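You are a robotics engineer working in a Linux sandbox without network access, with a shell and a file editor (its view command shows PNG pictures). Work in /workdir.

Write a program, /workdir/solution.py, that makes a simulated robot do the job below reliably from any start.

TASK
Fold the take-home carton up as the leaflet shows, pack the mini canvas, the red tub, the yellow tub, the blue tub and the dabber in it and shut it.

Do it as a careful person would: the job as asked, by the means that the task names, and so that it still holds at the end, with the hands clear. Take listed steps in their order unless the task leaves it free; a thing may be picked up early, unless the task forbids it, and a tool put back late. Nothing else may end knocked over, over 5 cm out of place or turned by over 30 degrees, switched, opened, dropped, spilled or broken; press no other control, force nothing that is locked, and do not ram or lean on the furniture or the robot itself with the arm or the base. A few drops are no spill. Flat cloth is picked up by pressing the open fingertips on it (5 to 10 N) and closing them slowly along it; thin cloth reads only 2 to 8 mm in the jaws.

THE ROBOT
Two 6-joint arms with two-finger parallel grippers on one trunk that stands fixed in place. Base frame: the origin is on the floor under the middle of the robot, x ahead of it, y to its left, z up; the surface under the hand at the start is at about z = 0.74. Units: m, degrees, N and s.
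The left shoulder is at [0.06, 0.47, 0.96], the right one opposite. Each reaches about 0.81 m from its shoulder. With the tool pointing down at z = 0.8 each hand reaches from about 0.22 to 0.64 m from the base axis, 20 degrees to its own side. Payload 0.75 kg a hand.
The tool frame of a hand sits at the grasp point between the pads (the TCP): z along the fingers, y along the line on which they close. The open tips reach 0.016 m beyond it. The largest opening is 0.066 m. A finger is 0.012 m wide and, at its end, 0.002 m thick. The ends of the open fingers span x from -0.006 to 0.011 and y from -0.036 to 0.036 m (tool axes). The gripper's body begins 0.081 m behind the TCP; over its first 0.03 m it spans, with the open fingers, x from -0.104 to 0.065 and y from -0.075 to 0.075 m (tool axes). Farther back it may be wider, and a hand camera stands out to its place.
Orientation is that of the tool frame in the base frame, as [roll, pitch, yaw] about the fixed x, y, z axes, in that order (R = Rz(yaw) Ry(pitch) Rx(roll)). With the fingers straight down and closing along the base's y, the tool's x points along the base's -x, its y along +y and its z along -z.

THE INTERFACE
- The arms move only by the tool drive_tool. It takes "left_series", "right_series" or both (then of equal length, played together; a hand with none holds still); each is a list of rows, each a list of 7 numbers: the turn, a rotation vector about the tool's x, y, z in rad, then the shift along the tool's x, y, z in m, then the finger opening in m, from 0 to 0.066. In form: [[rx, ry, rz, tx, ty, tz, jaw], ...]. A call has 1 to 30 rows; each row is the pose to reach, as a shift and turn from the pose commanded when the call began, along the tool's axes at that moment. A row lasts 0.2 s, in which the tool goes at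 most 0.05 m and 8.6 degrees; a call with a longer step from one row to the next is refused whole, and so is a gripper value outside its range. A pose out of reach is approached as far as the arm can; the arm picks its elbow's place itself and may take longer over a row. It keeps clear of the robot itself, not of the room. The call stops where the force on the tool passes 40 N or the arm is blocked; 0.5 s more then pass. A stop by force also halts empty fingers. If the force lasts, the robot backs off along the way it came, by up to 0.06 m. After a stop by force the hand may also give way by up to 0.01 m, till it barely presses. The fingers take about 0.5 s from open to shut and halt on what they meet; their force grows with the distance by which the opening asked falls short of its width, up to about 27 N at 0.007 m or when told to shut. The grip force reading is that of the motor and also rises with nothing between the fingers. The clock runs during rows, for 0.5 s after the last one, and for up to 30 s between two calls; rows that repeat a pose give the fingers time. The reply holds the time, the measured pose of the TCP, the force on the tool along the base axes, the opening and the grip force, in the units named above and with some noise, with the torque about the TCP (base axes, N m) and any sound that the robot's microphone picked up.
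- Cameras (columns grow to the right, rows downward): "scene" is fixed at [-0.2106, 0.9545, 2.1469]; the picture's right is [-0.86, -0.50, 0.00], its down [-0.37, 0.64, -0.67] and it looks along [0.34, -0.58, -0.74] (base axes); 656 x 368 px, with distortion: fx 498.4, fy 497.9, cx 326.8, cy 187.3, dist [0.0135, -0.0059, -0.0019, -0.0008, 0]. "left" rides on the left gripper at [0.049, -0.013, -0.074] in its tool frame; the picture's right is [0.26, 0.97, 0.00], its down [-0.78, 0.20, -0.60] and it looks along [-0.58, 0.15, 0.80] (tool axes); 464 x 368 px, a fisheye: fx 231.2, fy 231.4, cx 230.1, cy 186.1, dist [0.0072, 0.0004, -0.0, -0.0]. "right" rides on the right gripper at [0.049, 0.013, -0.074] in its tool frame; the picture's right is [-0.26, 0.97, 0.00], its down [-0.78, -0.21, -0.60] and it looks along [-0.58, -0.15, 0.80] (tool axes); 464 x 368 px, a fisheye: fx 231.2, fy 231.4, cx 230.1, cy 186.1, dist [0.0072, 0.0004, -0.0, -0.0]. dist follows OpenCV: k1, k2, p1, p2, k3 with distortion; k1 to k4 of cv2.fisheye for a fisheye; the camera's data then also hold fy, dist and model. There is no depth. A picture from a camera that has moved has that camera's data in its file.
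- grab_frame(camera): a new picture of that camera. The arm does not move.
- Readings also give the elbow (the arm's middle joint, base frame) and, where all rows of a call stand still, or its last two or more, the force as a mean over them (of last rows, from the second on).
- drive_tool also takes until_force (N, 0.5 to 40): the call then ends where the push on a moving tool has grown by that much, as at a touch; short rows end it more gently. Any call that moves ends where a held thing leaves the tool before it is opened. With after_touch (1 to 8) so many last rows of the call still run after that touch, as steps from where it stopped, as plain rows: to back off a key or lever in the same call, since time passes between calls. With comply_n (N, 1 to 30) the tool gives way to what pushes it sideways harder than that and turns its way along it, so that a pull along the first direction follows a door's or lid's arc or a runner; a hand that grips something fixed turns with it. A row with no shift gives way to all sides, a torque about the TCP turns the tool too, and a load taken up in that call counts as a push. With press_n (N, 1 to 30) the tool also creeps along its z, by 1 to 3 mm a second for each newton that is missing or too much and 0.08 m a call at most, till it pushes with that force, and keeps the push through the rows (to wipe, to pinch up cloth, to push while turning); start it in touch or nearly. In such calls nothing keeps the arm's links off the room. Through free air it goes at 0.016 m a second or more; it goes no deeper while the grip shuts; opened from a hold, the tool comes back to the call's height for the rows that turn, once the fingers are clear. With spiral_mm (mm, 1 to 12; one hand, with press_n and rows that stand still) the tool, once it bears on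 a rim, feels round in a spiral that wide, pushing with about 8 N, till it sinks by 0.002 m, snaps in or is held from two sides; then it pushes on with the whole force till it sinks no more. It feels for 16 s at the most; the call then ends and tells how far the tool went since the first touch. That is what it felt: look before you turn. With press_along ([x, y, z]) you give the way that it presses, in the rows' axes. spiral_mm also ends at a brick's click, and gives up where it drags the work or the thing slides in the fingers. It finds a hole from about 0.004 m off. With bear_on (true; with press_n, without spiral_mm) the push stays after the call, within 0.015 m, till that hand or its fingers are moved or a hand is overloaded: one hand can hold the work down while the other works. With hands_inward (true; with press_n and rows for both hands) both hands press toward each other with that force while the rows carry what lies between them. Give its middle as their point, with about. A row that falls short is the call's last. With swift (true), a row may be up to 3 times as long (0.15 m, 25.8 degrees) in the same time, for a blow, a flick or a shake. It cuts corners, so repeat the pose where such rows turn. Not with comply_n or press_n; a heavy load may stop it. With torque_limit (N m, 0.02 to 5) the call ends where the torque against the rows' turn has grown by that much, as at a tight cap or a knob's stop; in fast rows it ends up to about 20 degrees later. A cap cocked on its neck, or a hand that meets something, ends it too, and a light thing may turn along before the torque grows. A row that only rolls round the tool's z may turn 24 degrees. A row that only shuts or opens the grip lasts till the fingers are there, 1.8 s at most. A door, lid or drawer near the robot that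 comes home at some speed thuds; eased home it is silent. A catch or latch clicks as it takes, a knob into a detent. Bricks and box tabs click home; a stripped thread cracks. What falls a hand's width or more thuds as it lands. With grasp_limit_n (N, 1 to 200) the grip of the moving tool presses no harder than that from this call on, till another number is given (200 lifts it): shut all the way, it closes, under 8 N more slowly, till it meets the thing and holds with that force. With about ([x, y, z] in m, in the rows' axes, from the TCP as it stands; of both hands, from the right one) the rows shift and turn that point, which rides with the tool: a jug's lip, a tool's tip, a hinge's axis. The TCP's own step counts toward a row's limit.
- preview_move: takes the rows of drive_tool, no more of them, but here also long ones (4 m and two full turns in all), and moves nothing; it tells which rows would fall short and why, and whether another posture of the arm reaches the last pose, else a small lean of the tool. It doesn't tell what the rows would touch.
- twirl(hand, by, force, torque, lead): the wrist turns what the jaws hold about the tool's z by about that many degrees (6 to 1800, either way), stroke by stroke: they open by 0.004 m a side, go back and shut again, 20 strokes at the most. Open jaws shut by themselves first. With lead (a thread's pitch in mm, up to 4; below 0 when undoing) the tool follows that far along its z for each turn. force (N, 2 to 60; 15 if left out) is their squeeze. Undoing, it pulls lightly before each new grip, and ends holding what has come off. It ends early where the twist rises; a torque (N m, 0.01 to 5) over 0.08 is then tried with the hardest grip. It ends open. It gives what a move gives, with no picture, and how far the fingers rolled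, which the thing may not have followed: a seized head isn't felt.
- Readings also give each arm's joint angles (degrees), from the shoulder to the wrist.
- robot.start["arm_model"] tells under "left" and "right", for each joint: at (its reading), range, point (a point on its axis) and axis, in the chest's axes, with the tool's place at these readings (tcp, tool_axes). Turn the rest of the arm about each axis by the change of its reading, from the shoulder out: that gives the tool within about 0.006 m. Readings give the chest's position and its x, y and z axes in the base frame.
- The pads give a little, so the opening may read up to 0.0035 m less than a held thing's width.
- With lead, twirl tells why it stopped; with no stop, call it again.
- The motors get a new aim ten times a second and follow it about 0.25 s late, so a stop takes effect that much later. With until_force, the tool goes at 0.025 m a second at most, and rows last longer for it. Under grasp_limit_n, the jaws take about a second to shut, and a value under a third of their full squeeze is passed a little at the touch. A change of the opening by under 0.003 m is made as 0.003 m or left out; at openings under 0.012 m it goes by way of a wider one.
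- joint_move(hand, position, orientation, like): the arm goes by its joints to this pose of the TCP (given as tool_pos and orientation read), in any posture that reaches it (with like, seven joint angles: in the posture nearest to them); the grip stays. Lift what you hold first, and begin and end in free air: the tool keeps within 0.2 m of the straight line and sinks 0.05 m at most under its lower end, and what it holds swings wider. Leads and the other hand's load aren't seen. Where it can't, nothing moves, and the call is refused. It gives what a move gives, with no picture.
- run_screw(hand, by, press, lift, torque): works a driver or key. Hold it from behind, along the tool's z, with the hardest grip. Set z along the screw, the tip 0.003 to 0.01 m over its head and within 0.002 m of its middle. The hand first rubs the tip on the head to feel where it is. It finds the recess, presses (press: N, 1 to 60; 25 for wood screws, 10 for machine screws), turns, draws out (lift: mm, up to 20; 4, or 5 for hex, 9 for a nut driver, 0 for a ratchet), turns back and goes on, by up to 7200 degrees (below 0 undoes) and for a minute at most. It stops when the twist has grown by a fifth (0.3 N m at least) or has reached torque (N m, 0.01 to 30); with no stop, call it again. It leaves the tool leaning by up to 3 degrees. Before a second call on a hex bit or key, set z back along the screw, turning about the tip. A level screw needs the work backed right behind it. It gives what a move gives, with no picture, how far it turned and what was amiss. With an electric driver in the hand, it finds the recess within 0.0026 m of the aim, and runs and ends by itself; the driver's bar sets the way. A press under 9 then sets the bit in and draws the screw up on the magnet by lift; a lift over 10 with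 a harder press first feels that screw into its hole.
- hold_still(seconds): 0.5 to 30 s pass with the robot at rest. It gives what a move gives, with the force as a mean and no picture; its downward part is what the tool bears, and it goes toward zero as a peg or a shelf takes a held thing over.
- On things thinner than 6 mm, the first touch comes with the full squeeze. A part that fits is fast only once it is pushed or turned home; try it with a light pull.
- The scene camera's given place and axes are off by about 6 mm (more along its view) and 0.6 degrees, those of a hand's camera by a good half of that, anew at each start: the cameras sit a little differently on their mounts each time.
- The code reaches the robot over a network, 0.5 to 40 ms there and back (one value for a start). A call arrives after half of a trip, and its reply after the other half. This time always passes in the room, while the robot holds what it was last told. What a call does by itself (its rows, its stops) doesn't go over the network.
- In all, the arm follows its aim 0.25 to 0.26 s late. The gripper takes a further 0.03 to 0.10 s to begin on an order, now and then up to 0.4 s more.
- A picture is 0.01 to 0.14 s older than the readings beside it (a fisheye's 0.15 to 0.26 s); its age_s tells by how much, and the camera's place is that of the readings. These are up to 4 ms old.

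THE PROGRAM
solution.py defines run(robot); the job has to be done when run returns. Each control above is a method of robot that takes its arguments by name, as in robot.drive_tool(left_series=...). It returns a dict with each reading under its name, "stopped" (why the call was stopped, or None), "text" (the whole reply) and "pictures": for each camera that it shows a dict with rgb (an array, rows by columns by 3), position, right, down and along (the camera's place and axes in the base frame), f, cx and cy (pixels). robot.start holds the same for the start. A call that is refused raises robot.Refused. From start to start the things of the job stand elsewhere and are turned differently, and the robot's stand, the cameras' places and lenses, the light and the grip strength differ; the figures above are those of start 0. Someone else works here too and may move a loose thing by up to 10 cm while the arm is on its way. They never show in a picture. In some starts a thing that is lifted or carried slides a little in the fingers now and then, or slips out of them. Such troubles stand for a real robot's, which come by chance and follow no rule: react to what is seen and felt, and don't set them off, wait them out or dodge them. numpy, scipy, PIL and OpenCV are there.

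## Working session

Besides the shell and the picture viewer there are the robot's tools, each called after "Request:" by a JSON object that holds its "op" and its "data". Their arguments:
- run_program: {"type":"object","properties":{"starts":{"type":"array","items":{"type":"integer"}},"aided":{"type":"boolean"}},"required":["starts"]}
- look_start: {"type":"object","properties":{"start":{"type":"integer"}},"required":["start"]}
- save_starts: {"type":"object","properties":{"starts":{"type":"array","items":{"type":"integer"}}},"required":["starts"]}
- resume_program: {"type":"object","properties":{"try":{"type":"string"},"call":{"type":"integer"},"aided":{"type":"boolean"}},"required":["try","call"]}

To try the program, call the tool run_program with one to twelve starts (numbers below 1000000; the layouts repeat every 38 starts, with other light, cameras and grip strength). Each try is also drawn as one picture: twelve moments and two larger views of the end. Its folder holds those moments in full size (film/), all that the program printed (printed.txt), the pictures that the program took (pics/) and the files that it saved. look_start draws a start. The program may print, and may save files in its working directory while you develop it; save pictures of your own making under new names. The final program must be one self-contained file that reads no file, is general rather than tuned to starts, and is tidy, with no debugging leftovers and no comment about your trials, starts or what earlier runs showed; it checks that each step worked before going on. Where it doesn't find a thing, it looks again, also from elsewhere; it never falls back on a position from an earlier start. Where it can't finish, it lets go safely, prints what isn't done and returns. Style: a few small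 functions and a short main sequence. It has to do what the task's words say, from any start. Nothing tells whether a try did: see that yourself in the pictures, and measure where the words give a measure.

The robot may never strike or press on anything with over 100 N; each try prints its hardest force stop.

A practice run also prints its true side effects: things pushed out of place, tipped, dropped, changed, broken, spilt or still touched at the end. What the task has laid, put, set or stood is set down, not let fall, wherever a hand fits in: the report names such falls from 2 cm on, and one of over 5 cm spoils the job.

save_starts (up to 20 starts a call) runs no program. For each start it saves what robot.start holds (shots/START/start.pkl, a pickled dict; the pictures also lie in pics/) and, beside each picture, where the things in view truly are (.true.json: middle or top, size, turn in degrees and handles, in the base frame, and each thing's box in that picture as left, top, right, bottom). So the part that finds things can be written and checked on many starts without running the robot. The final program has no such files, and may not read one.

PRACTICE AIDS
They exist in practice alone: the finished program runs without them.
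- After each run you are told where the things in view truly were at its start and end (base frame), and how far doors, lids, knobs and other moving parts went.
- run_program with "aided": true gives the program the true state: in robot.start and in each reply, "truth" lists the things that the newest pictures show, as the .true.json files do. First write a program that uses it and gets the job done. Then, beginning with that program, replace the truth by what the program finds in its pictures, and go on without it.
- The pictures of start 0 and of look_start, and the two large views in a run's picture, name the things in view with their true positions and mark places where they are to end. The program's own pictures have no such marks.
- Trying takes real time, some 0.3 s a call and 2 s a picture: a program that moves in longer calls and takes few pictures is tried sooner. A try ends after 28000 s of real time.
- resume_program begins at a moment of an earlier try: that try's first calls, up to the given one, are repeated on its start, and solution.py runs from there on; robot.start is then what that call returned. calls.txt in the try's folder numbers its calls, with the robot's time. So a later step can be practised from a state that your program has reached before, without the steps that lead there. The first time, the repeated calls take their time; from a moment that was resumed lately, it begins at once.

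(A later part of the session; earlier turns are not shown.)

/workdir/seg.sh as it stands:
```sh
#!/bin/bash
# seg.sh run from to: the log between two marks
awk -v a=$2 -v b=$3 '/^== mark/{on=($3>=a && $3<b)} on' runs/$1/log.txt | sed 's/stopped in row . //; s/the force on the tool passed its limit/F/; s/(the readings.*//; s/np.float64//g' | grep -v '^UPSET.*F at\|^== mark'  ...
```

```bash
cd /workdir; W=190 ./seg.sh 043_start14 430 556 | grep -v '^WRONG' | sed 's/0\.[0-9]*x[0-9]* //g'
```

```text
ACT front roll_front 10.0
 stances front r along 0 lean -8 tilt 0 side -1 score 10.6; front l along 0 lean 0 tilt 30 side -1 score 10.0;
 see 443 rl 0.73 top-5 mm+8
 see 445 r 0.72 top-6 mm+8
   !! 449 (right hand): F at 40 N ; 
 see 456 lr 0.83 mm+12
  -> 456 t=629 [ 0.414 -0.083] -4
ACT front roll_front 10.4
 stances front r along 0 lean -18 tilt 0 side -1 score 10.4; front l along 0 lean 0 tilt 30 side -1 score 10.4;
 see 459 rl 0.72 top-6 mm+9
 see 461 r 0.68 top-7 mm+9
 #465 wall | r [-0 -122  33] e[5 1 5] F[-1 -4 -3] gap 0.0/25 | hold 29 | front=58 top=64 inner=1 fearL=82 | [0.407, -0.087, 0.741] -4.0 0
 #466 wall | r [-3 -100  37] e[3 -2 -2] F[-4 -10  1] gap 0.0/25 | hold 29 | front=92 top=55 fearL=103 fearR=116 | [0.407, -0.087, 0.741] -4.0 0
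 #467 wall | r [-4 -99 38] e[1 -2 -1] F[-6 -10  2] gap 0.0/25 | hold 29 | fearL=108 | [0.407, -0.087, 0.741] -4.0 0
 see 470 r 0.60 top+4 inner+4
 see 470 r 0.60 top+4 inner+4
 #473 over | r [-4 -124  47] e[1 -0 -0] F[-6 -4 4] gap 57.8/0 | hold 24 | front=59 top=69 fearL=82 fearR=98 | [0.408, -0.088, 0.741] -4.0 0
 #474 over | r [-5 -101  46] e[1 -4 -2] F[-2 -3 -2] gap 47.3/0 | hold 22 | front=75 top=78 fearL=91 fearR=110 | [0.408, -0.088, 0.741] -4.0 0
 #475 over | r [-5 -95 48] e[1 -3 -1] F[-2 -3 -2] gap 39.1/0 | hold 19 | front=79 inner=3 fearL=98 fearR=120 | [0.408, -0.088, 0.741] -4.0 0
 #476 over | r [-5 -88 49] e[0 1 2] F[-1 -1 10] gap 32.6/4 | hold 19 | front=86 top=82 sideL=85 fearL=108 fearR=138 | [0.408, -0.088, 0.741] -4.0 0
 #477 over | r [-4 -84 48] e[1 3 2] F[-5 -4 26] gap 30.9/11 | hold 22 | front=91 top=86 sideL=89 fearL=115 fearR=156 | [0.408, -0.088, 0.741] -4.0 0
 #478 over | r [-4 -83 48] e[1 2 2] F[4 -8 19] gap 30.9/8 | hold 23 | | [0.408, -0.088, 0.741] -4.0 0
 #479 over | r [-9 -86 42] e[-3 -2 -8] F[8 -10  6] gap 44.5/6 | hold 22 | top=75 fearL=99 fearR=132 | [0.408, -0.089, 0.741] -4.0 0
   !! 480 (right hand): the held thing left the tool; 
 #481 over | r [-7 -84 47] e[-2 -1 -0] F[-3 -12 -3] gap 38.8/4 | hold 9 | fearL=92 | [0.409, -0.088, 0.741] -3.0 0
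 #482 over | r [-5 -82 51] e[0 2 7] F[-10 -11 20] gap 29.9/0 | hold 8 | top=85 fearL=115 fearR=147 | [0.41, -0.084, 0.741] -3.0 0
 #483 over | r [-5 -94 51] e[0 -0 1] F[-4 -2 8] gap 22.4/2 | hold 7 | front=78 top=87 fearL=88 fearR=124 | [0.41, -0.084, 0.741] -3.0 0
 #484 over | r [-5 -87 51] e[1 5 1] F[-5 -3 20] gap 21.1/9 | hold 8 | front=87 top=89 inner=1 fearL=97 fearR=143 | [0.41, -0.084, 0.741] -3.0 0
 #485 over | r [-5 -84 51] e[-0 5 1] F[7 -2 9] gap 20.1/5 | hold 8 | front=91 top=86 fearL=102 fearR=145 | [0.41, -0.084, 0.741] -3.0 0
 #486 over | r [-17 -75 48] e[-11  8 -2] F[1 -3 3] gap 44.5/1 | hold 9 | top=64 fearL=90 fearR=119 | [0.407, -0.078, 0.742] -4.0 0
 #487 over | r [-12 -76 51] e[-7 7 3] F[-3 -2 -1] gap 38.4/0 | hold 5 | front=89 top=68 | [0.407, -0.076, 0.741] -4.0 0
 #488 over | r [-9 -76 50] e[-3 8 7] F[-11 -1 19] gap 29.6/5 | hold 7 | top=88 fearL=93 fearR=147 | [0.407, -0.076, 0.741] -4.0 0
 #489 over | r [-7 -94 51] e[-2 1 1] F[-5 -2 7] gap 22.4/4 | hold 8 | front=68 top=92 fearL=87 fearR=117 | [0.407, -0.075, 0.741] -4.0 0
 #490 over | r [-7 -90 51] e[-2 2 1] F[-5 -6 21] gap 21.1/7 | hold 11 | front=73 top=98 fearL=93 fearR=133 | [0.407, -0.075, 0.741] -4.0 0
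 #491 over | r [-8 -76 51] e[-2 13 1] F[9 1 7] gap 20.4/4 | hold 16 | front=90 top=87 fearL=91 fearR=146 | [0.407, -0.075, 0.741] -4.0 0
 #492 over | r [-16 -76 50] e[-10  8 -1] F[2 -2 2] gap 44.2/1 | hold 11 | front=86 top=66 fearL=89 fearR=114 | [0.406, -0.076, 0.742] -4.0 0
 #493 over | r [-7 -78 52] e[-2 5 4] F[-3 -2 -0] gap 39.1/2 | hold 6 | top=71 fearR=116 | [0.406, -0.075, 0.741] -4.0 0
 #494 over | r [-6 -79 51] e[-1 5 8] F[-10 -1 20] gap 29.9/5 | hold 9 | front=83 top=90 inner=3 fearR=142 | [0.407, -0.076, 0.741] -4.0 0
   !! 495 (right hand): F at 43 N ; 
 see 502 lr 0.84 front+45 top+25 inner+88 fearR-11
  -> 502 t=688 [ 0.408 -0.079] -5 front=96(52) top=89(64) inner=90(2) sideL=89(87) fearL=86(85) sideR=75(nan) fearR=88(98)
ACT front roll_front 9.9
 stances front r along 0 lean 0 tilt 0 side -1 score 11.9; front l along 0 lean 0 tilt 30 side -1 score 9.9;
 see 505 rl 0.69 front+45 top+22 inner+87 fearR-10
 see 507 r 0.56 front+45 top+22 inner+87 fearR-10
 see 507 r 0.57 front+45 top+22 inner+87 fearR-10
 #510 over | r [0 -80 42] e[1 4 13] F[-1 -2 19] gap 50.7/2 | hold 22 | front=49 top=108 inner=6 sideL=91 fearR=122 | [0.41, -0.079, 0.741] -4.0 0
 see 518 lr 0.80 inner+7
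  -> 518 t=708 [ 0.415 -0.077] -5 front=49(51) top=63(64) inner=8(2)
ACT front roll_front 5.6
 stances front r along 0 lean -8 tilt 0 side -1 score 13.1; front l along -40 lean 30 tilt 0 side 1 score 5.6;
 see 521 rl 0.52 inner+7 fearR-8
 see 521 rl 0.55 inner+7 fearR-8
 see 523 r 0.44 inner+7 sideL+9 fearL+6 fearR-8
 see 523 r 0.48 inner+6 sideL+9 fearL+6 fearR-8 mm+15
UPSET 523 the carton does not look as expected
 see 530 lr 0.69 inner+7 sideL+7 fearL+7 wingL+4 fearR-9
  -> 530 t=727 [ 0.415 -0.083] -5 inner=8(2) sideL=86(78) fearL=86(80) fearR=90(98)
ACT front roll_front 5.2
 stances front r along 0 lean 0 tilt 0 side -1 score 14.0; front l along -40 lean 42 tilt 0 side -1 score 5.2;
 see 533 rl 0.63 inner+6 fearL+7 fearR-8
 see 533 rl 0.65 inner+5 fearL+7 fearR-8
 see 535 r 0.57 inner+5 sideL+12 fearL+7 fearR-8
 see 535 r 0.58 inner+4 sideL+12 fearL+7 fearR-8
 #538 over | r [-1 -117  45] e[-0 2 1] F[-4 -4 6] gap 58.8/0 | hold 18 | front=61 top=71 inner=2 sideL=70 fearL=80 fearR=98 | [0.416, -0.089, 0.741] -5.0 0
 #539 over | r [-2 -100  44] e[-1 -4 -1] F[-2 -3 -4] gap 45.2/0 | hold 19 | front=74 top=77 fearL=103 fearR=108 | [0.416, -0.09, 0.741] -5.0 0
 #540 over | r [-2 -95 47] e[-1 -4 -0] F[-2 -3 -3] gap 37.7/2 | hold 21 | front=79 top=75 fearL=110 fearR=114 | [0.416, -0.09, 0.741] -5.0 0
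 #541 over | r [-2 -91 47] e[-1 -2 1] F[-3 -3 11] gap 32.0/3 | hold 19 | front=87 top=73 sideL=72 fearL=120 fearR=125 | [0.417, -0.09, 0.741] -5.0 0
 #542 over | r [-3 -83 45] e[-2 5 0] F[-6 -6 27] gap 30.6/12 | hold 16 | front=96 sideL=79 fearL=137 fearR=144 | [0.417, -0.09, 0.741] -5.0 0
 #543 over | r [-2 -83 45] e[-1 3 0] F[2 -7 16] gap 30.9/5 | hold 25 | | [0.417, -0.09, 0.741] -5.0 0
 #544 over | r [-7 -82 41] e[-5 0 -9] F[2 -10  5] gap 43.9/2 | hold 22 | front=102 top=59 sideL=73 fearL=148 fearR=138 | [0.416, -0.09, 0.741] -5.0 0
 #545 over | r [-7 -80 43] e[-5 2 -4] F[-0 -8 -4] gap 38.8/2 | hold 20 | fearL=143 | [0.416, -0.09, 0.741] -5.0 0
 #546 over | r [-6 -81 47] e[-6 4 5] F[-9 -7 19] gap 28.6/0 | hold 15 | top=62 fearL=146 fearR=146 | [0.416, -0.09, 0.741] -4.0 0
 see 554 lr 0.78 front+30 top+25 inner+87 sideL+8 fearL+4 wingL+5 fearR-8
  -> 554 t=756 [ 0.42  -0.092] -4 front=88(59) top=89(64) inner=89(1) sideL=80(72) wingL=5(0) sideR=90(nan) fearR=90(98)
DONE 0 756
 here -0.3; (0,0,0) 5.0
MOVE carry [ 0.39  -0.135] -1
 stances sideR r along 20 lean 18 tilt 0 side 1 score 13.4;
 see 556 r 0.68 front+30 top+22 inner+87 sideL+9 sideR+27 fearR-8
 see 564 lr 0.50 front+31 top+26 inner+89 sideL+17 fearL+4 sideR+38 fearR-8 mm+34
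UPSET 564 the carton does not look as expected
 see 571 lr 0.69 front+31 top+26 inner+89 sideL+17 fearL+4 wingL+5
  -> 571 t=778 [ 0.421 -0.082] -4 front=90(59) top=90(64) inner=90(1) sideL=89(72)
```

```bash
cd /workdir; W=190 ./seg.sh 043_start14 0 345 | grep -v '^WRONG' | sed 's/0\.[0-9]*x[0-9]* //g; s/gap [0-9.]*\/[0-9]*//' | grep -v '#[0-9]* up\|#[0-9]* edge' | cut -c1-165
```

```text
 here 0.0; (0,0,0) 3.6 (-1,0,0) 2.5 (0,-1,0) 4.3
MOVE slide [ 0.39 -0.13] 5
 stances front r along -95 lean -15 tilt 0 side -1 score 13.4; back l along 104 lean -15 tilt -12 side 1 score 11.6;
 see 9 rl 0.90 
 see 18 lr 0.92 
  -> 18 t=25 [ 0.396 -0.127] 4
ACT sideR lift 4.9
 stances sideR r along -15 lean 8 tilt -7 side 1 score 7.7; sideR l along 15 lean -30 tilt 15 side 1 score 10.0;
 see 21 rl 0.91 
 see 26 r 0.89 
 see 29 r 0.90 
 see 38 r 0.89 
   !! 44 (left hand): F at 40 N ; 
 see 51 lr 0.94 mm+10
  -> 51 t=62 [ 0.407 -0.127] 3
ACT sideR lift 4.5
 stances sideR r along -15 lean 16 tilt -7 side 1 score 5.9; sideR l along 15 lean -42 tilt 0 side 1 score 8.8;
 see 54 rl 0.93 
 see 59 r 0.89 
 see 62 r 0.89 
 see 74 r 0.88 
 see 87 r 0.88 mm+7
 see 104 lr 0.92 mm+8
  -> 104 t=125 [ 0.379 -0.143] -9 sideR=47(45)
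ACT sideR lay 9.2
 stances sideR r along -45 lean 8 tilt -10 side 1 score 9.2; sideR l along 40 lean -30 tilt 15 side 1 score 12.9;
 see 107 rl 0.90 mm+7
 see 109 r 0.90 
 #112 lay | r [115 -46 35] e[4 -5 3] F[12 3 1]  | hold 21 | sideR=68 | [0.379, -0.148, 0.741] -10.0 0
 #113 lay | r [78 -44 36] e[-1 -3 -0] F[7 2 3]  | hold 21 | sideR=119 | [0.379, -0.148, 0.741] -10.0 0
 #114 lay | r [67 -42 26] e[6 -1 3] F[8 -0 12]  | hold 20 | sideR=139 fearR=-8 bearR=-8 | [0.379, -0.148, 0.741] -10.0 0
 see 120 lr 0.90 bearR-8
  -> 120 t=147 [ 0.378 -0.148] -10 sideR=81(81) fearR=-5(-5) bearR=-13(-5)
 here -1.4; (0,0,0) 3.8 (-1,0,0) -2.3 (0,-1,0) 2.2 (0,0,-1) 4.2
MOVE carry [ 0.39 -0.11] -5
 stances sideR r along 20 lean 18 tilt 0 side 1 score 13.9;
 see 122 r 0.88 bearR-8
 see 130 lr 0.91 bearR-8
  -> 130 t=165 [ 0.391 -0.113] -5 bearR=-13(-5)
ACT sideL lift 4.2
 stances sideL r along -15 lean 0 tilt -7 side 1 score 5.6; sideL l along 15 lean 42 tilt -15 side 1 score 4.2;
 see 133 rl 0.90 
 see 136 r 0.89 
 see 139 r 0.84 mm+7
 see 154 r 0.89 
 see 171 lr 0.85 
  -> 171 t=211 [ 0.398 -0.127] -3 sideL=56(58) bearR=-5(-5)
ACT sideL lay 7.7
 stances sideL r along -45 lean -8 tilt 0 side 1 score 8.1; sideL l along 60 lean 42 tilt 0 side 1 score 7.7;
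 see 174 rl 0.83 
 see 176 r 0.78 
 #179 lay | r [-102 -41  37] e[3 -1 2] F[-7 -7 8]  | hold 22 | sideL=89 | [0.395, -0.131, 0.741] -3.0 0
 #180 lay | r [-74 -42 27] e[-3 -1 -6] F[-11 -7  3]  | hold 18 | sideL=130 | [0.395, -0.131, 0.741] -3.0 0
 #181 lay | r [-68 -41 24] e[-8 -0 1] F[-15 -11 14]  | hold 21 | sideL=140 fearL=-11 bearL=-11 | [0.395, -0.131, 0.741] -3.0 0
 see 191 lr 0.87 inner+4 sideL-7 mm+17
  -> 191 t=238 [ 0.39  -0.138] -6 sideL=74(81) fearL=-4(-4)
ACT sideL lay 4.5
 stances sideL r along -45 lean 8 tilt 0 side -1 score 4.5; sideL l along 60 lean 42 tilt -15 side -1 score 5.3;
 see 194 rl 0.76 sideL-6 mm+12
 see 200 r 0.64 sideL-6 mm+14
 see 200 r 0.65 sideL-5 mm+14
 #203 lay | r [-92 -48 38] e[-4 2 0] F[-5 -6 1]  | hold 26 | sideL=107 fearL=-4 bearL=-3 | [0.379, -0.152, 0.741] -8.0 0
 #204 lay | r [-65 -49 26] e[-5 1 3] F[-13 -11 17]  | hold 26 | sideL=143 fearL=-16 bearL=-16 | [0.379, -0.152, 0.741] -8.0 0
 #205 lay | r [-64 -49 25] e[-4 1 2] F[-13 -8 14]  | hold 25 | sideL=145 fearL=-24 bearL=-24 | [0.379, -0.152, 0.741] -8.0 0
 see 211 lr 0.86 sideL-5 mm+15
  -> 211 t=265 [ 0.385 -0.152] -8 sideL=82(86) fearL=-11(-12) bearL=-13(-12)
 here -0.1; (0,0,0) 9.6
MOVE carry [ 0.385 -0.07 ] 6
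 stances sideL r along 20 lean -8 tilt 0 side 1 score 12.2;
 see 213 r 0.86 sideL-4 mm+13
 see 221 lr 0.93 mm+11
  -> 221 t=282 [ 0.386 -0.069] 5
ACT fearR fold_ear 10.4
 stances sideR r along -93 lean 18 tilt -8 side -1 score 10.4; sideR l along 33 lean -30 tilt 12 side -1 score 10.8;
 see 224 rl 0.84 mm+7
 see 226 r 0.80 mm+8
 #229 fearR | r [84 -127  10] e[-6 -4 -13] F[12 4 -4]  | hold 15 | sideL=84 bearL=-12 sideR=65 fearR=-2 | [0.385, -0.082, 0.741] 4.0 0
 #230 fearR | r [80 -74 21] e[-0 -6 -4] F[-9 -7 1]  | hold 19 | sideR=83 | [0.385, -0.082, 0.741] 4.0 0
 see 236 lr 0.83 mm+8
  -> 236 t=302 [ 0.39  -0.079] 4
ACT fearR fold_ear 6.2
 stances sideR r along -93 lean 8 tilt -8 side -1 score 11.9; sideR l along 56 lean -42 tilt 12 side -1 score 6.2;
 see 239 rl 0.83 sideL-4 mm+8
 see 241 r 0.81 mm+8
 #244 fearR | r [87 -126  9] e[-6  0 -14] F[11 4 -5]  | hold 19 | sideR=63 bearR=-3 | [0.39, -0.088, 0.741] 4.0 0
 #245 fearR | r [81 -71 22] e[-0 -2 -3] F[-9 -8 1]  | hold 16 | sideR=79 | [0.389, -0.087, 0.741] 4.0 0
 see 251 lr 0.80 sideL-4 mm+8
  -> 251 t=323 [ 0.394 -0.085] 3 sideR=76(74)
ACT fearR fold_ear 8.0
 stances sideR r along -93 lean 8 tilt -8 side -1 score 11.7; sideR l along 56 lean -30 tilt 12 side -1 score 8.0;
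 see 254 rl 0.85 sideL-4 mm+8
 see 257 r 0.73 mm+9
 #260 fearR | r [94 -134  9] e[-1 -7 -15] F[11 2 -3]  | hold 24 | sideR=56 | [0.394, -0.096, 0.741] 4.0 0
 #261 fearR | r [81 -71 22] e[-2 -3 -5] F[-8 -7 2]  | hold 23 | sideR=80 | [0.393, -0.096, 0.741] 3.0 0
 #262 pinch | r [91 -62 11] e[-4 -5 -12] F[-7 -5 -1]  | hold 22 | | [0.391, -0.094, 0.741] 2.0 0
 #263 pinch | r [91 -63 11] e[-4 -5 -12] F[-3 -4 1]  | hold 22 | | [0.391, -0.094, 0.741] 1.0 0
 see 269 lr 0.86 inner+4 sideL-4 mm+8
  -> 269 t=348 [ 0.396 -0.094] 1
ACT fearR fold_ear 7.2
 stances sideR r along -93 lean 30 tilt -15 side 1 score 9.2; sideR l along 56 lean -30 tilt 12 side 1 score 7.2;
 see 272 rl 0.86 sideL-4
 see 275 r 0.83 sideL-4
 #278 fearR | r [90 -119  14] e[-2 -1 -11] F[12 2 -5]  | hold 22 | sideR=49 | [0.395, -0.101, 0.741] 1.0 0
 #279 fearR | r [85 -67 23] e[1 1 -4] F[-10 -5  4]  | hold 23 | sideR=67 | [0.395, -0.101, 0.741] 1.0 0
 #280 pinch | r [92 -65  9] e[-5 -7 -14] F[-10 -5  3]  | hold 20 | | [0.395, -0.101, 0.741] 1.0 0
 #281 pinch | r [92 -65  9] e[-4 -7 -14] F[-4 -3 1]  | hold 19 | sideR=73 | [0.394, -0.1, 0.741] 0.0 0
 see 287 lr 0.82 
  -> 287 t=376 [ 0.395 -0.099] 0 sideR=64(65)
ACT fearR fold_ear 8.8
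 stances sideR r along -93 lean 8 tilt 0 side 1 score 9.8; sideR l along 75 lean -42 tilt 12 side 1 score 8.8;
 see 290 rl 0.86 
 see 292 r 0.88 
 #295 fearR | r [97 -129  24] e[-3 -0 -6] F[11 4 -4]  | hold 18 | sideR=81 fearR=39 | [0.391, -0.098, 0.741] -4.0 0
 #296 fearR | r [86 -67 31] e[-4 2 -3] F[-8 -7 3]  | hold 13 | sideR=64 fearR=144 | [0.391, -0.098, 0.741] -4.0 0
 #297 pinch | r [89 -62 10] e[-9 -3 -12] F[-11 -8  8]  | hold 15 | sideR=77 fearR=172 | [0.395, -0.101, 0.741] -2.0 0
 #298 pinch | r [90 -61  9] e[-9 -2 -12] F[-6 -4 6]  | hold 17 | sideR=83 | [0.397, -0.102, 0.741] -1.0 0
 see 304 lr 0.79 sideR+5 fearR-8 mm+7
  -> 304 t=399 [ 0.403 -0.1  ] -2 fearL=-7(nan) sideR=69(64) fearR=90(98)
ACT fearL fold_ear 2.4
 stances sideL r along -93 lean -8 tilt 0 side -1 score 2.4; sideL l along 56 lean 15 tilt 0 side 1 score 9.7;
 see 307 rl 0.85 fearL+4 mm+8
 see 309 r 0.60 sideL+4
 see 309 r 0.57 sideL+4
   !! 310 right hand out of reach: row 3 (row 3: the arm would meet the robot's body; short by 0.005 m and 0.0 degrees)
UPSET 310 a pose was out of reach
 see 317 lr 0.74 sideL+4 fearR-8 mm+8
  -> 317 t=417 [ 0.403 -0.104] -1 fearR=90(98)
ACT fearL fold_ear 4.2
 stances sideL r along -93 lean -8 tilt 0 side 1 score 4.2; sideL l along 75 lean 42 tilt 0 side 1 score 5.7;
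 see 320 rl 0.79 
 see 322 r 0.78 
 #325 fearL | r [-96 -131  27] e[1 2 1] F[-7 -5 3]  | hold 17 | sideL=88 fearL=42 | [0.399, -0.108, 0.741] 0.0 0
 #326 fearL | r [-76 -78 28] e[4 -1 -1] F[-4 -6 2]  | hold 19 | fearL=129 fearR=98 | [0.4, -0.107, 0.741] 0.0 0
 #327 fearL | r [-81 -69 28] e[1 0 0] F[-4 -6 3]  | hold 18 | sideL=84 fearL=143 | [0.4, -0.107, 0.741] 0.0 0
 see 333 lr 0.85 mm+7
  -> 333 t=439 [ 0.407 -0.109] 1 fearL=80(80)
 here -5.2; (0,0,0) 7.2
MOVE carry [ 0.385 -0.07 ] 6
 stances sideL r along 20 lean -8 tilt 0 side 1 score 12.6;
 see 335 r 0.87 fearR-9 mm+8
 see 343 lr 0.92 fearR-9 mm+8
  -> 343 t=455 [ 0.389 -0.073] 5 fearR=90(98)
ACT bearR fold_ear 6.3
 stances sideR l along 93 lean -30 tilt 0 side -1 score 6.3; sideR r along -33 lean 15 tilt 0 side 1 score 12.0;
 see 346 lr 0.86 mm+8
 see 348 l 0.82 mm+8
 #351 bearR | l [95 120 24] e[-3 -0 -10] F[-0 1 -4]  | hold 27 | fearL=80 sideR=68 bearR=59 | [0.382, -0.071, 0.741] 5.0 0
 #352 bearR | l [115 93 28] e[24 25 -7] F[-8 21 5]  | hold 25 | sideR=42 bearR=104 | [0.386, -0.069, 0.741] 3.0 0
 #353 pinch | l [127 91 11] e[27 32 -13] F[-7 18 7]  | hold 25 | sideR=24 bearR=156 | [0.386, -0.069, 0.741] 2.0 0
 #354 pinch | l [127 90 11] e[28 31 -13] F[-2 15 8]  | hold 27 | bearR=159 | [0.387, -0.068, 0.741] 2.0 0
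 #355 pinch | l [127 90 11] e[28 31 -13] F[-4 17 9]  | hold 26 | | [0.387, -0.068, 0.741] 2.0 0
 see 361 lr 0.85 
  -> 361 t=478 [ 0.389 -0.069] 1 sideR=60(63) fearR=98(98) bearR=91(91)
```

```bash
cd /workdir; for k in 0 1 2 3 4 5 7 8 11 13 16; do echo "== $k"; awk '/^ACT/{on=($2=="fearR")} /^MOVE/{on=0} on' runs/043_start$k/log.txt | grep -v '^==\|here\|WRONG' | sed 's/0\.[0-9]*x[0-9]* //g; s/gap [0-9.]*\/[0-9]*//; s/score [0-9.-]*//g; s/, 0.741//; s/  */ /g' | grep -v '^ see.* [0-9.]* *$\|^ACT' | cut -c1-140; done; cat src/03_model.py | sed -n 1,60p
```

```text
== 0
 stances sideR r along -93 lean 8 tilt -8 side 1 ; sideR l along 33 lean -30 tilt 12 side -1 ;
 see 259 rl 0.74 bearR-9 mm+13
 see 261 r 0.80 bearR-9 mm+14
 #264 fearR | r [90 -123 21] e[-2 -0 -3] F[13 2 -4] | hold 16 | sideL=83 bearL=-10 sideR=91 fearR=55 | [0.375, -0.121] 10.0 0
 #265 fearR | r [78 -64 26] e[-4 3 -0] F[-11 -6 2] | hold 15 | sideR=81 fearR=137 | [0.375, -0.121] 10.0 0
 see 271 lr 0.87 fearR-78 mm+11
 -> 271 t=348 [ 0.384 -0.12 ] 10 fearR=-2(75) bearR=-3(-1)
 stances sideR r along -93 lean 18 tilt -8 side 1 ; sideR l along 75 lean -42 tilt 0 side -1 ;
 see 274 rl 0.73 fearR-78 mm+9
 see 279 r 0.70 fearR-77 mm+10
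 #282 fearR | r [93 -115 27] e[1 5 1] F[12 2 -4] | hold 23 | sideR=79 fearR=75 | [0.378, -0.127] 9.0 0
 #283 fearR | r [82 -66 29] e[-1 1 2] F[-10 -6 2] | hold 24 | fearR=135 | [0.378, -0.127] 9.0 0
 see 289 lr 0.87 mm+10
 -> 289 t=372 [ 0.386 -0.124] 9 fearR=78(78)
== 1
 stances sideR r along -93 lean 8 tilt -15 side -1 ; sideR l along 75 lean -42 tilt 12 side -1 ;
 see 328 rl 0.85 inner+4 mm+8
 see 333 r 0.85 mm+9
 #336 fearR | r [91 -125 21] e[-0 -1 -0] F[9 4 -4] | hold 26 | sideR=89 fearR=54 | [0.389, -0.134] -9.0 0
 #337 fearR | r [78 -67 23] e[-1 3 0] F[-9 -7 3] | hold 27 | sideR=80 fearR=135 | [0.389, -0.134] -9.0 0
 see 343 lr 0.86 inner+4 mm+8
 -> 343 t=422 [ 0.392 -0.135] -9 fearR=76(74)
== 2
 stances sideR r along -93 lean 8 tilt -15 side -1 ; sideR l along 56 lean -30 tilt 12 side -1 ;
 #188 fearR | r [91 -121 22] e[-1 3 1] F[11 4 -5] | hold 24 | bearL=-3 sideR=86 fearR=62 | [0.394, -0.097] -5.0 0
 #189 fearR | r [77 -69 25] e[-3 2 2] F[-11 -8 2] | hold 23 | sideR=83 fearR=135 | [0.394, -0.097] -5.0 0
 -> 195 t=242 [ 0.39 -0.097] -5 fearR=75(74)
== 3
 stances sideR r along -93 lean 8 tilt 0 side -1 ; sideR l along 75 lean -42 tilt 0 side -1 ;
 #183 fearR | r [99 -136 27] e[5 -5 3] F[15 1 -4] | hold 23 | sideR=95 fearR=27 | [0.436, -0.121, 0.742] 5.0 0
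 #184 fearR | r [71 -71 25] e[-6 7 -1] F[-12 -6 2] | hold 21 | sideR=90 fearR=132 | [0.431, -0.118] 2.0 0
 #185 fearR | r [76 -66 25] e[-2 3 -0] F[-12 -6 4] | hold 22 | sideR=84 fearR=142 | [0.431, -0.118] 2.0 0
 -> 191 t=244 [ 0.428 -0.114] 3 sideR=82(81) fearR=81(79)
== 4
 stances sideR r along -93 lean -8 tilt -15 side 1 ; sideR l along 75 lean -42 tilt 12 side -1 ;
 #200 fearR | r [87 -124 25] e[-3 4 4] F[-4 -5 -0] | hold 17 | sideR=87 fearR=63 | [0.37, -0.138] -12.0 0
 #201 fearR | r [79 -74 22] e[-2 3 -2] F[-6 -7 2] | hold 19 | bearL=-22 sideR=81 fearR=137 | [0.371, -0.138] -12.0 0
 see 207 lr 0.90 inner+4 bearL+9
 -> 207 t=261 [ 0.37 -0.136] -12 bearL=-13(-22) fearR=75(75)
== 5
 stances sideR r along -93 lean 18 tilt -15 side -1 ; sideR l along 56 lean -42 tilt 12 side -1 ;
 see 174 rl 0.85 bearL-4
 see 177 r 0.91 bearL-4
 #180 fearR | r [90 -121 24] e[-2 0 1] F[11 1 -4] | hold 16 | bearL=-7 sideR=85 fearR=60 | [0.406, -0.133] -1.0 0
 #181 fearR | r [81 -66 26] e[-1 3 1] F[-11 -6 2] | hold 20 | sideR=78 fearR=137 | [0.406, -0.133] -1.0 0
 see 187 lr 0.87 bearL-4
 -> 187 t=222 [ 0.406 -0.128] 1 sideL=80(82) fearR=77(76)
== 7
 stances sideR r along -93 lean 8 tilt -15 side -1 ; sideR l along 75 lean -42 tilt 12 side -1 ;
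 #169 fearR | r [88 -121 23] e[-3 3 1] F[-2 -5 -3] | hold 22 | sideR=90 fearR=58 | [0.4, -0.065] -17.0 0
 #170 fearR | r [80 -70 24] e[-1 0 -0] F[-8 -9 2] | hold 20 | sideR=81 fearR=134 | [0.4, -0.065] -17.0 0
 -> 176 t=229 [ 0.399 -0.066] -18 fearR=74(73)
== 8
 stances sideR r along -93 lean 8 tilt -15 side 1 ; sideR l along 75 lean -42 tilt 12 side -1 ;
 #157 fearR | r [89 -118 23] e[-3 4 2] F[10 3 -4] | hold 24 | sideR=86 fearR=64 | [0.405, -0.135] -4.0 0
 #158 fearR | r [80 -65 25] e[-2 4 1] F[-9 -5 2] | hold 19 | sideR=79 fearR=138 | [0.406, -0.135] -4.0 0
 -> 164 t=206 [ 0.398 -0.133] -5 fearR=75(75)
== 11
 stances sideR r along -93 lean 8 tilt -15 side 1 ; sideR l along 56 lean -42 tilt 12 side -1 ;
 see 120 rl 0.85 bearL-9
 see 125 r 0.87 bearL-9
 !! 127 stopped in row 1 (right hand): the held thing left the tool; 
 #130 fearR | r [98 -120 24] e[8 2 3] F[11 4 -4] | hold 23 | sideL=81 bearL=-4 sideR=67 fearR=2 | [0.411, -0.148] 0.0 0
 #131 fearR | r [90 -75 24] e[9 -6 1] F[-8 -8 3] | hold 21 | sideR=92 | [0.409, -0.146] -1.0 0
 see 137 lr 0.86 bearL-9
 -> 137 t=161 [ 0.405 -0.142] -1 bearL=-13(-4)
 stances sideR r along -93 lean 18 tilt -15 side 1 ; sideR l along 75 lean -42 tilt 12 side -1 ;
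 see 140 rl 0.88 bearL-9
 #146 fearR | r [84 -114 22] e[-5 3 -1] F[12 1 -4] | hold 20 | sideR=85 fearR=70 | [0.407, -0.144] -3.0 0
 #147 fearR | r [80 -67 22] e[-1 1 -2] F[-10 -5 3] | hold 16 | sideR=76 fearR=136 | [0.407, -0.145] -3.0 0
 see 153 lr 0.86 bearL-9
 -> 153 t=181 [ 0.405 -0.141] -2 bearL=-13(-4) fearR=75(75)
== 13
 stances sideR r along -93 lean 8 tilt -15 side -1 ; sideR l along 56 lean -42 tilt 12 side -1 ;
 #223 fearR | r [94 -123 24] e[2 2 2] F[10 3 -4] | hold 23 | bearL=-2 sideR=86 fearR=56 | [0.398, -0.12] -5.0 0
 #224 fearR | r [79 -68 26] e[-1 3 2] F[-9 -7 3] | hold 26 | sideR=84 fearR=137 | [0.398, -0.12] -5.0 0
 -> 230 t=281 [ 0.392 -0.118] -5 fearR=77(76)
== 16
 stances sideR r along -93 lean 8 tilt 0 side 1 ; sideR l along 56 lean -30 tilt 0 side -1 ;
 #147 fearR | r [92 -120 27] e[-0 5 -0] F[13 0 -5] | hold 21 | sideL=83 bearL=-10 sideR=82 fearR=65 | [0.38, -0.137] 16.0 0
 #148 fearR | r [80 -69 29] e[-2 -0 -0] F[-11 -4 2] | hold 21 | fearR=136 | [0.38, -0.137] 16.0 0
 -> 154 t=195 [ 0.382 -0.135] 16 fearR=75(75)
# ---------------------------------------------------------------- The carton's build
# Its frame lies under the middle of the base, with y toward the lid. L and R are its left and right as seen from the front
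# wall; fear and bear are the front and back ears.

CARD = 0.0028
SPAN = dict(side=48.5, front=48.2, top=6.8, inner=44.6, back=48., lid=183.2, wing=40.6, flap=38.7)
SLOTS = [np.array([(k * 33, -92.1), (k * 69.5, -92.1), (k * 69.5, -87.3), (k * 33, -87.3)][::-k]) / 1000 for k in (-1, 1)]


def cut_blank():
    """For each panel its parent, a point on its crease, the crease's axis and its outline on the flat blank."""
    middle = dict(base=(None, 0, 1, [(91.5, -96.5), (91.5, 96.5)]),
                  front=('base', -96.5, -1, [(93.6, -144.7), (93.6, -96.5)]),
                  top=('front', -144.7, -1, [(89.7, -151.5), (90, -144.7)]),
                  inner=('top', -151.5, -1, [(32.5, -196.1), (35, -199), (66, -199), (68.5, -196.1), (86.6, -196.1), (89.7, -151.5)]),
                  back=('base', 96.5, 1, [(92, 96.5), (92, 144.5)]),
                  lid=('back', 144.5, 1, [(86.7, 144.5), (86.7, 327.7)]),
                  flap=('lid', 327.7, 1, [(81.5, 327.7), (69.5, 366.4)]))
    right = dict(side=('base', (91.5, 0), (0, -1), [(91.5, -93.3), (140, -93.3), (140, 93.3), (91.5, 93.3)]),
                 fear=('side', (0, -93.3), (-1, 0), [(95.3, -152), (128, -152), (138.1, -133), (138.1, -93.3), (95.3, -93.3)]),
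                 bear=('side', (0, 93.3), (1, 0), [(95.3, 93.3), (138.1, 93.3), (138.1, 128), (128, 147.1), (95.3, 147.1)]),
                 wing=('lid', (86.7, 0), (0, -1), [(86.7, 149.2), (97, 152.4), (107, 160.6), (117, 173.6), (127.3, 193), (127.3, 304.5), (86.7, 320.2)]))
    panels = {name: (parent, (0, y), (sense, 0), half + [(-u, v) for u, v in half[::-1]]) for name, (parent, y, sense, half) in middle.items()}
    for (end, k), (name, (parent, point, axis, outline)) in itertools.product((('L', -1), ('R', 1)), right.items()):
        panels[name + end] = parent + end * (parent in right), (k * point[0], point[1]), (axis[0], k * axis[1]), [(k * u, v) for u, v in outline][::k]
    return {name: (parent, np.array([*point, 500 * CARD]) / 1000, np.array([*axis, 0.]), np.array(outline) / 1000)
            for name, (parent, point, axis, outline) in panels.items()}


PANELS = cut_blank()
NAMES = list(PANELS)
HINGES = NAMES[1:]


def lineage(name):
    return [] if name == 'base' else lineage(PANELS[name][0]) + [name]


def fold(angles):
    """Each panel's pose in the carton's frame at these crease angles."""
    frames = {'base': np.eye(4)}
    for name in HINGES:
        parent, point, axis, _ = PANELS[name]
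        R = rot(axis, angles.get(name, 0.))
        frames[name] = frames[parent] @ pose(R, point - R @ point)
    return frames


def hull(outline):
    """Outward normals and distances of the lines that bound an outline."""
    planes = ConvexHull(outline).equations
    return planes[:, :2], -planes[:, 2]


def beyond(bounds, points):
    """How far points lie outside a hull, seen from above; below 0 inside it."""
    return (points[..., :2] @ bounds[0].T - bounds[1]).max(-1)


MOVED_BY = np.array([[hinge in lineage(name) for hinge in HINGES] for name in NAMES])
```

```bash
cd /workdir; grep -c heard runs/043_start*/log.txt; W=190 ./seg.sh 043_start13 15 170 | grep -v '^WRONG' | sed 's/0\.[0-9]*x[0-9]* //g; s/gap [0-9.]*\/[0-9]*//; s/, 0.741//; s/  */ /g' | cut -c1-135
```

```text
runs/043_start0/log.txt:1
runs/043_start1/log.txt:1
runs/043_start11/log.txt:1
runs/043_start13/log.txt:1
runs/043_start14/log.txt:0
runs/043_start16/log.txt:1
runs/043_start2/log.txt:1
runs/043_start3/log.txt:1
runs/043_start4/log.txt:1
runs/043_start5/log.txt:1
runs/043_start7/log.txt:1
runs/043_start8/log.txt:1
ACT sideR lift 5.2
 stances sideR r along -15 lean 8 tilt -7 side 1 score 10.1; sideR l along 15 lean -15 tilt 30 side 1 score 10.6;
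 see 21 rl 0.92 
 see 26 r 0.94 
 see 29 r 0.93 
 #33 edge | r [106 -8 5] e[-3 2 0] F[15 1 0] | hold 31 | | [0.395, -0.108] -5.0 0
 #34 up | r [105 -10 12] e[-4 0 1] F[21 6 -6] | hold 31 | sideR=8 | [0.394, -0.108] -6.0 0
 #35 up 26 -0.3 | r [55 12 13] e[-49 23 -13] F[11 10 -5] | hold 30 | sideR=0 | [0.392, -0.11] -7.0 0
 see 39 r 0.94 
 #43 edge | r [107 -8 5] e[-2 2 1] F[19 5 1] | hold 30 | | [0.392, -0.11] -7.0 0
 #44 up | r [105 -10 13] e[-3 0 2] F[18 3 -5] | hold 30 | sideR=9 | [0.391, -0.11] -7.0 0
 #45 up 27 -0.6 | r [55 10 14] e[-48 21 -13] F[8 10 -4] | hold 27 | sideR=0 | [0.388, -0.111] -8.0 0
 see 49 r 0.93 
 #53 edge | r [107 -8 5] e[-2 2 1] F[21 4 1] | hold 33 | | [0.388, -0.111] -8.0 0
 #54 up | r [106 -9 13] e[-3 1 2] F[26 8 -6] | hold 35 | sideR=9 | [0.387, -0.112] -9.0 0
 #55 up 27 -0.6 | r [47 11 13] e[-56 22 -14] F[7 8 -4] | hold 27 | sideR=0 | [0.386, -0.112] -11.0 0
 see 60 lr 0.92 
 -> 60 t=70 [ 0.379 -0.111] -10
ACT sideR lift 2.8
 stances sideR r along -15 lean 0 tilt -7 side 1 score 12.4; sideR l along 0 lean -30 tilt 15 side -1 score 8.8;
 see 63 rl 0.92 
 see 68 r 0.93 
 see 71 r 0.93 
 #75 edge | r [107 -14 4] e[-2 1 0] F[10 -3 0] | hold 34 | | [0.386, -0.114] -11.0 0
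 #76 up | r [106 -15 12] e[-3 0 2] F[24 9 -7] | hold 32 | sideR=10 | [0.386, -0.115] -11.0 0
 #77 up 27 -0.5 | r [52 4 14] e[-52 20 -12] F[7 10 -4] | hold 29 | sideR=0 | [0.384, -0.116] -12.0 0
 see 81 r 0.93 
 #85 edge | r [107 -17 4] e[-2 -1 0] F[18 3 1] | hold 28 | | [0.384, -0.115] -12.0 0
 #86 up | r [106 -17 12] e[-3 -2 2] F[14 -0 -3] | hold 32 | sideR=10 | [0.384, -0.116] -12.0 0
 #87 up 27 -0.6 | r [53 3 14] e[-50 19 -12] F[5 9 -5] | hold 29 | sideR=0 | [0.382, -0.116] -13.0 0
 see 91 r 0.92 
 #94 edge | r [105 -16 4] e[-4 -0 1] F[14 -4 1] | hold 29 | | [0.381, -0.117] -14.0 0
 #95 up | r [105 -16 10] e[-4 -1 -0] F[25 9 -6] | hold 30 | sideR=7 | [0.381, -0.117] -14.0 0
 #96 up 25 -0.1 | r [101 -18 23] e[-4 -2 -1] F[25 9 -3] | hold 30 | sideR=23 | [0.38, -0.117] -14.0 0
 #97 up 42 -0.3 | r [95 -18 35] e[-3 -3 -2] F[21 7 1] | hold 28 | sideR=39 | [0.38, -0.117] -14.0 0
 see 102 lr 0.92 
 -> 102 t=119 [ 0.375 -0.117] -14 sideR=15(16)
ACT sideR lift 2.0
 stances sideR r along -15 lean 0 tilt -7 side -1 score 12.4; sideR l along 15 lean -30 tilt 15 side 1 score 8.5;
 see 105 rl 0.91 
 see 109 r 0.95 
 see 112 r 0.93 
 #116 edge | r [104 -13 6] e[-1 2 2] F[8 -1 1] | hold 28 | sideR=18 | [0.38, -0.118] -14.0 0
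 #117 up | r [102 -13 12] e[-1 2 2] F[17 10 -2] | hold 31 | sideR=25 | [0.38, -0.118] -14.0 0
 #118 up 43 -0.6 | r [93 -13 25] e[-1 2 2] F[16 10 -3] | hold 31 | sideR=44 | [0.38, -0.118] -14.0 0
 #119 up 61 -1.1 | r [81 -15 33] e[-1 1 -1] F[13 10 -2] | hold 27 | sideR=62 | [0.38, -0.118] -14.0 0
 #120 up 79 -1.2 | r [70 -15 37] e[1 1 -2] F[13 9 -4] | hold 27 | sideR=78 | [0.38, -0.118] -14.0 0
 #121 up 95 -0.8 | r [60 -14 39] e[1 1 -2] F[13 11 -4] | hold 28 | sideR=93 | [0.38, -0.118] -14.0 0
 #122 up 98 -0.7 | r [58 -15 39] e[1 1 -2] F[12 10 -5] | hold 28 | sideR=97 | [0.38, -0.118] -14.0 0
 see 128 lr 0.82 
 -> 128 t=148 [ 0.376 -0.119] -14 sideR=53(53)
ACT sideR lay 10.3
 stances sideR r along -60 lean 8 tilt -10 side -1 score 13.0; sideR l along 60 lean -42 tilt 15 side 1 score 10.3;
 see 131 rl 0.88 
 see 135 r 0.85 
 #138 lay | r [109 -56 39] e[3 -0 4] F[9 6 -2] | hold 24 | sideR=75 | [0.382, -0.123] -14.0 0
 #139 lay | r [72 -55 35] e[1 0 1] F[8 5 -3] | hold 23 | sideR=123 | [0.382, -0.123] -14.0 0
 #140 lay | r [65 -54 27] e[5 1 3] F[6 -0 11] | hold 20 | sideR=138 fearR=-6 bearR=-6 | [0.382, -0.123] -14.0 0
 see 146 lr 0.85 bearR-8
 -> 146 t=172 [ 0.379 -0.123] -14 sideR=80(80) bearR=-8(-0)
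 here -0.1; (0,0,0) 2.3 (-1,0,0) -2.5 (0,0,-1) 3.3 (1,0,-1) 1.0 (-1,0,-1) -3.8 (0,0,-2) 0.6 (1,0,0) 2.8 (-1,0,-2) -2.2 (0,1,-2) 2.7 (1,
MOVE carry [ 0.39 -0.11] -5
 stances sideR r along 20 lean 18 tilt 0 side -1 score 13.9;
 see 148 r 0.87 bearR-8
 see 156 lr 0.89 bearR-8
MENDED bearR -8 0 -0.3
 -> 156 t=195 [ 0.392 -0.109] -5 bearR=0(-0)
ACT sideL lift 4.9
 stances sideL r along -15 lean 0 tilt -7 side 1 score 6.7; sideL l along 15 lean 42 tilt -15 side 1 score 4.9;
 see 159 rl 0.92 
 see 163 r 0.93 
 see 166 r 0.84 
 #170 edge | r [-107 -19 -1] e[2 -3 -5] F[-13 -3 6] | hold 29 | sideR=79 fearR=-0 bearR=-0 | [0.398, -0.114] -5.0 0
 #171 up | r [-106 -19 8] e[3 -3 -3] F[-13 -1 -9] | hold 26 | sideL=10 | [0.398, -0.114] -5.0 0
 #172 up 23 0.5 | r [-102 -19 20] e[4 -4 -3] F[-13 -3 -6] | hold 25 | sideL=26 | [0.398, -0.114] -5.0 0
 #173 up 39 0.9 | r [-94 -19 33] e[5 -4 -2] F[-13 -3 -3] | hold 23 | sideL=44 | [0.398, -0.114] -5.0 0
 #174 up 42 0.5 | r [-92 -19 35] e[6 -4 -2] F[-12 -5 -3] | hold 23 | sideL=48 | [0.398, -0.113] -5.0 0
 see 178 r 0.92 
 #182 edge | r [-102 -14 8] e[1 1 -2] F[-12 -2 6] | hold 25 | sideL=20 | [0.398, -0.114] -5.0 0
 #183 up | r [-99 -14 16] e[2 1 0] F[-9 -0 -3] | hold 22 | sideL=30 | [0.398, -0.114] -5.0 0
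 #184 up 48 -0.3 | r [-91 -15 26] e[0 1 -1] F[-7 2 -7] | hold 23 | sideL=47 | [0.398, -0.114] -5.0 0
 #185 up 65 -0.1 | r [-81 -14 34] e[-1 1 -1] F[-5 1 -6] | hold 24 | sideL=63 | [0.398, -0.114] -5.0 0
 #186 up 80 0.3 | r [-68 -15 41] e[0 0 1] F[-8 -7 -2] | hold 23 | sideL=81 | [0.398, -0.114] -5.0 0
 #187 up 98 0.2 | r [-60 -14 39] e[-3 1 -2] F[-11 -7 5] | hold 23 | sideL=92 | [0.398, -0.114] -5.0 0
 #188 up 98 0.9 | r [-58 -14 39] e[-1 1 -1] F[-10 -6 3] | hold 24 | sideL=96 | [0.398, -0.114] -5.0 0
 see 194 lr 0.94 
 -> 194 t=236 [ 0.393 -0.112] -5 sideL=51(52)
```

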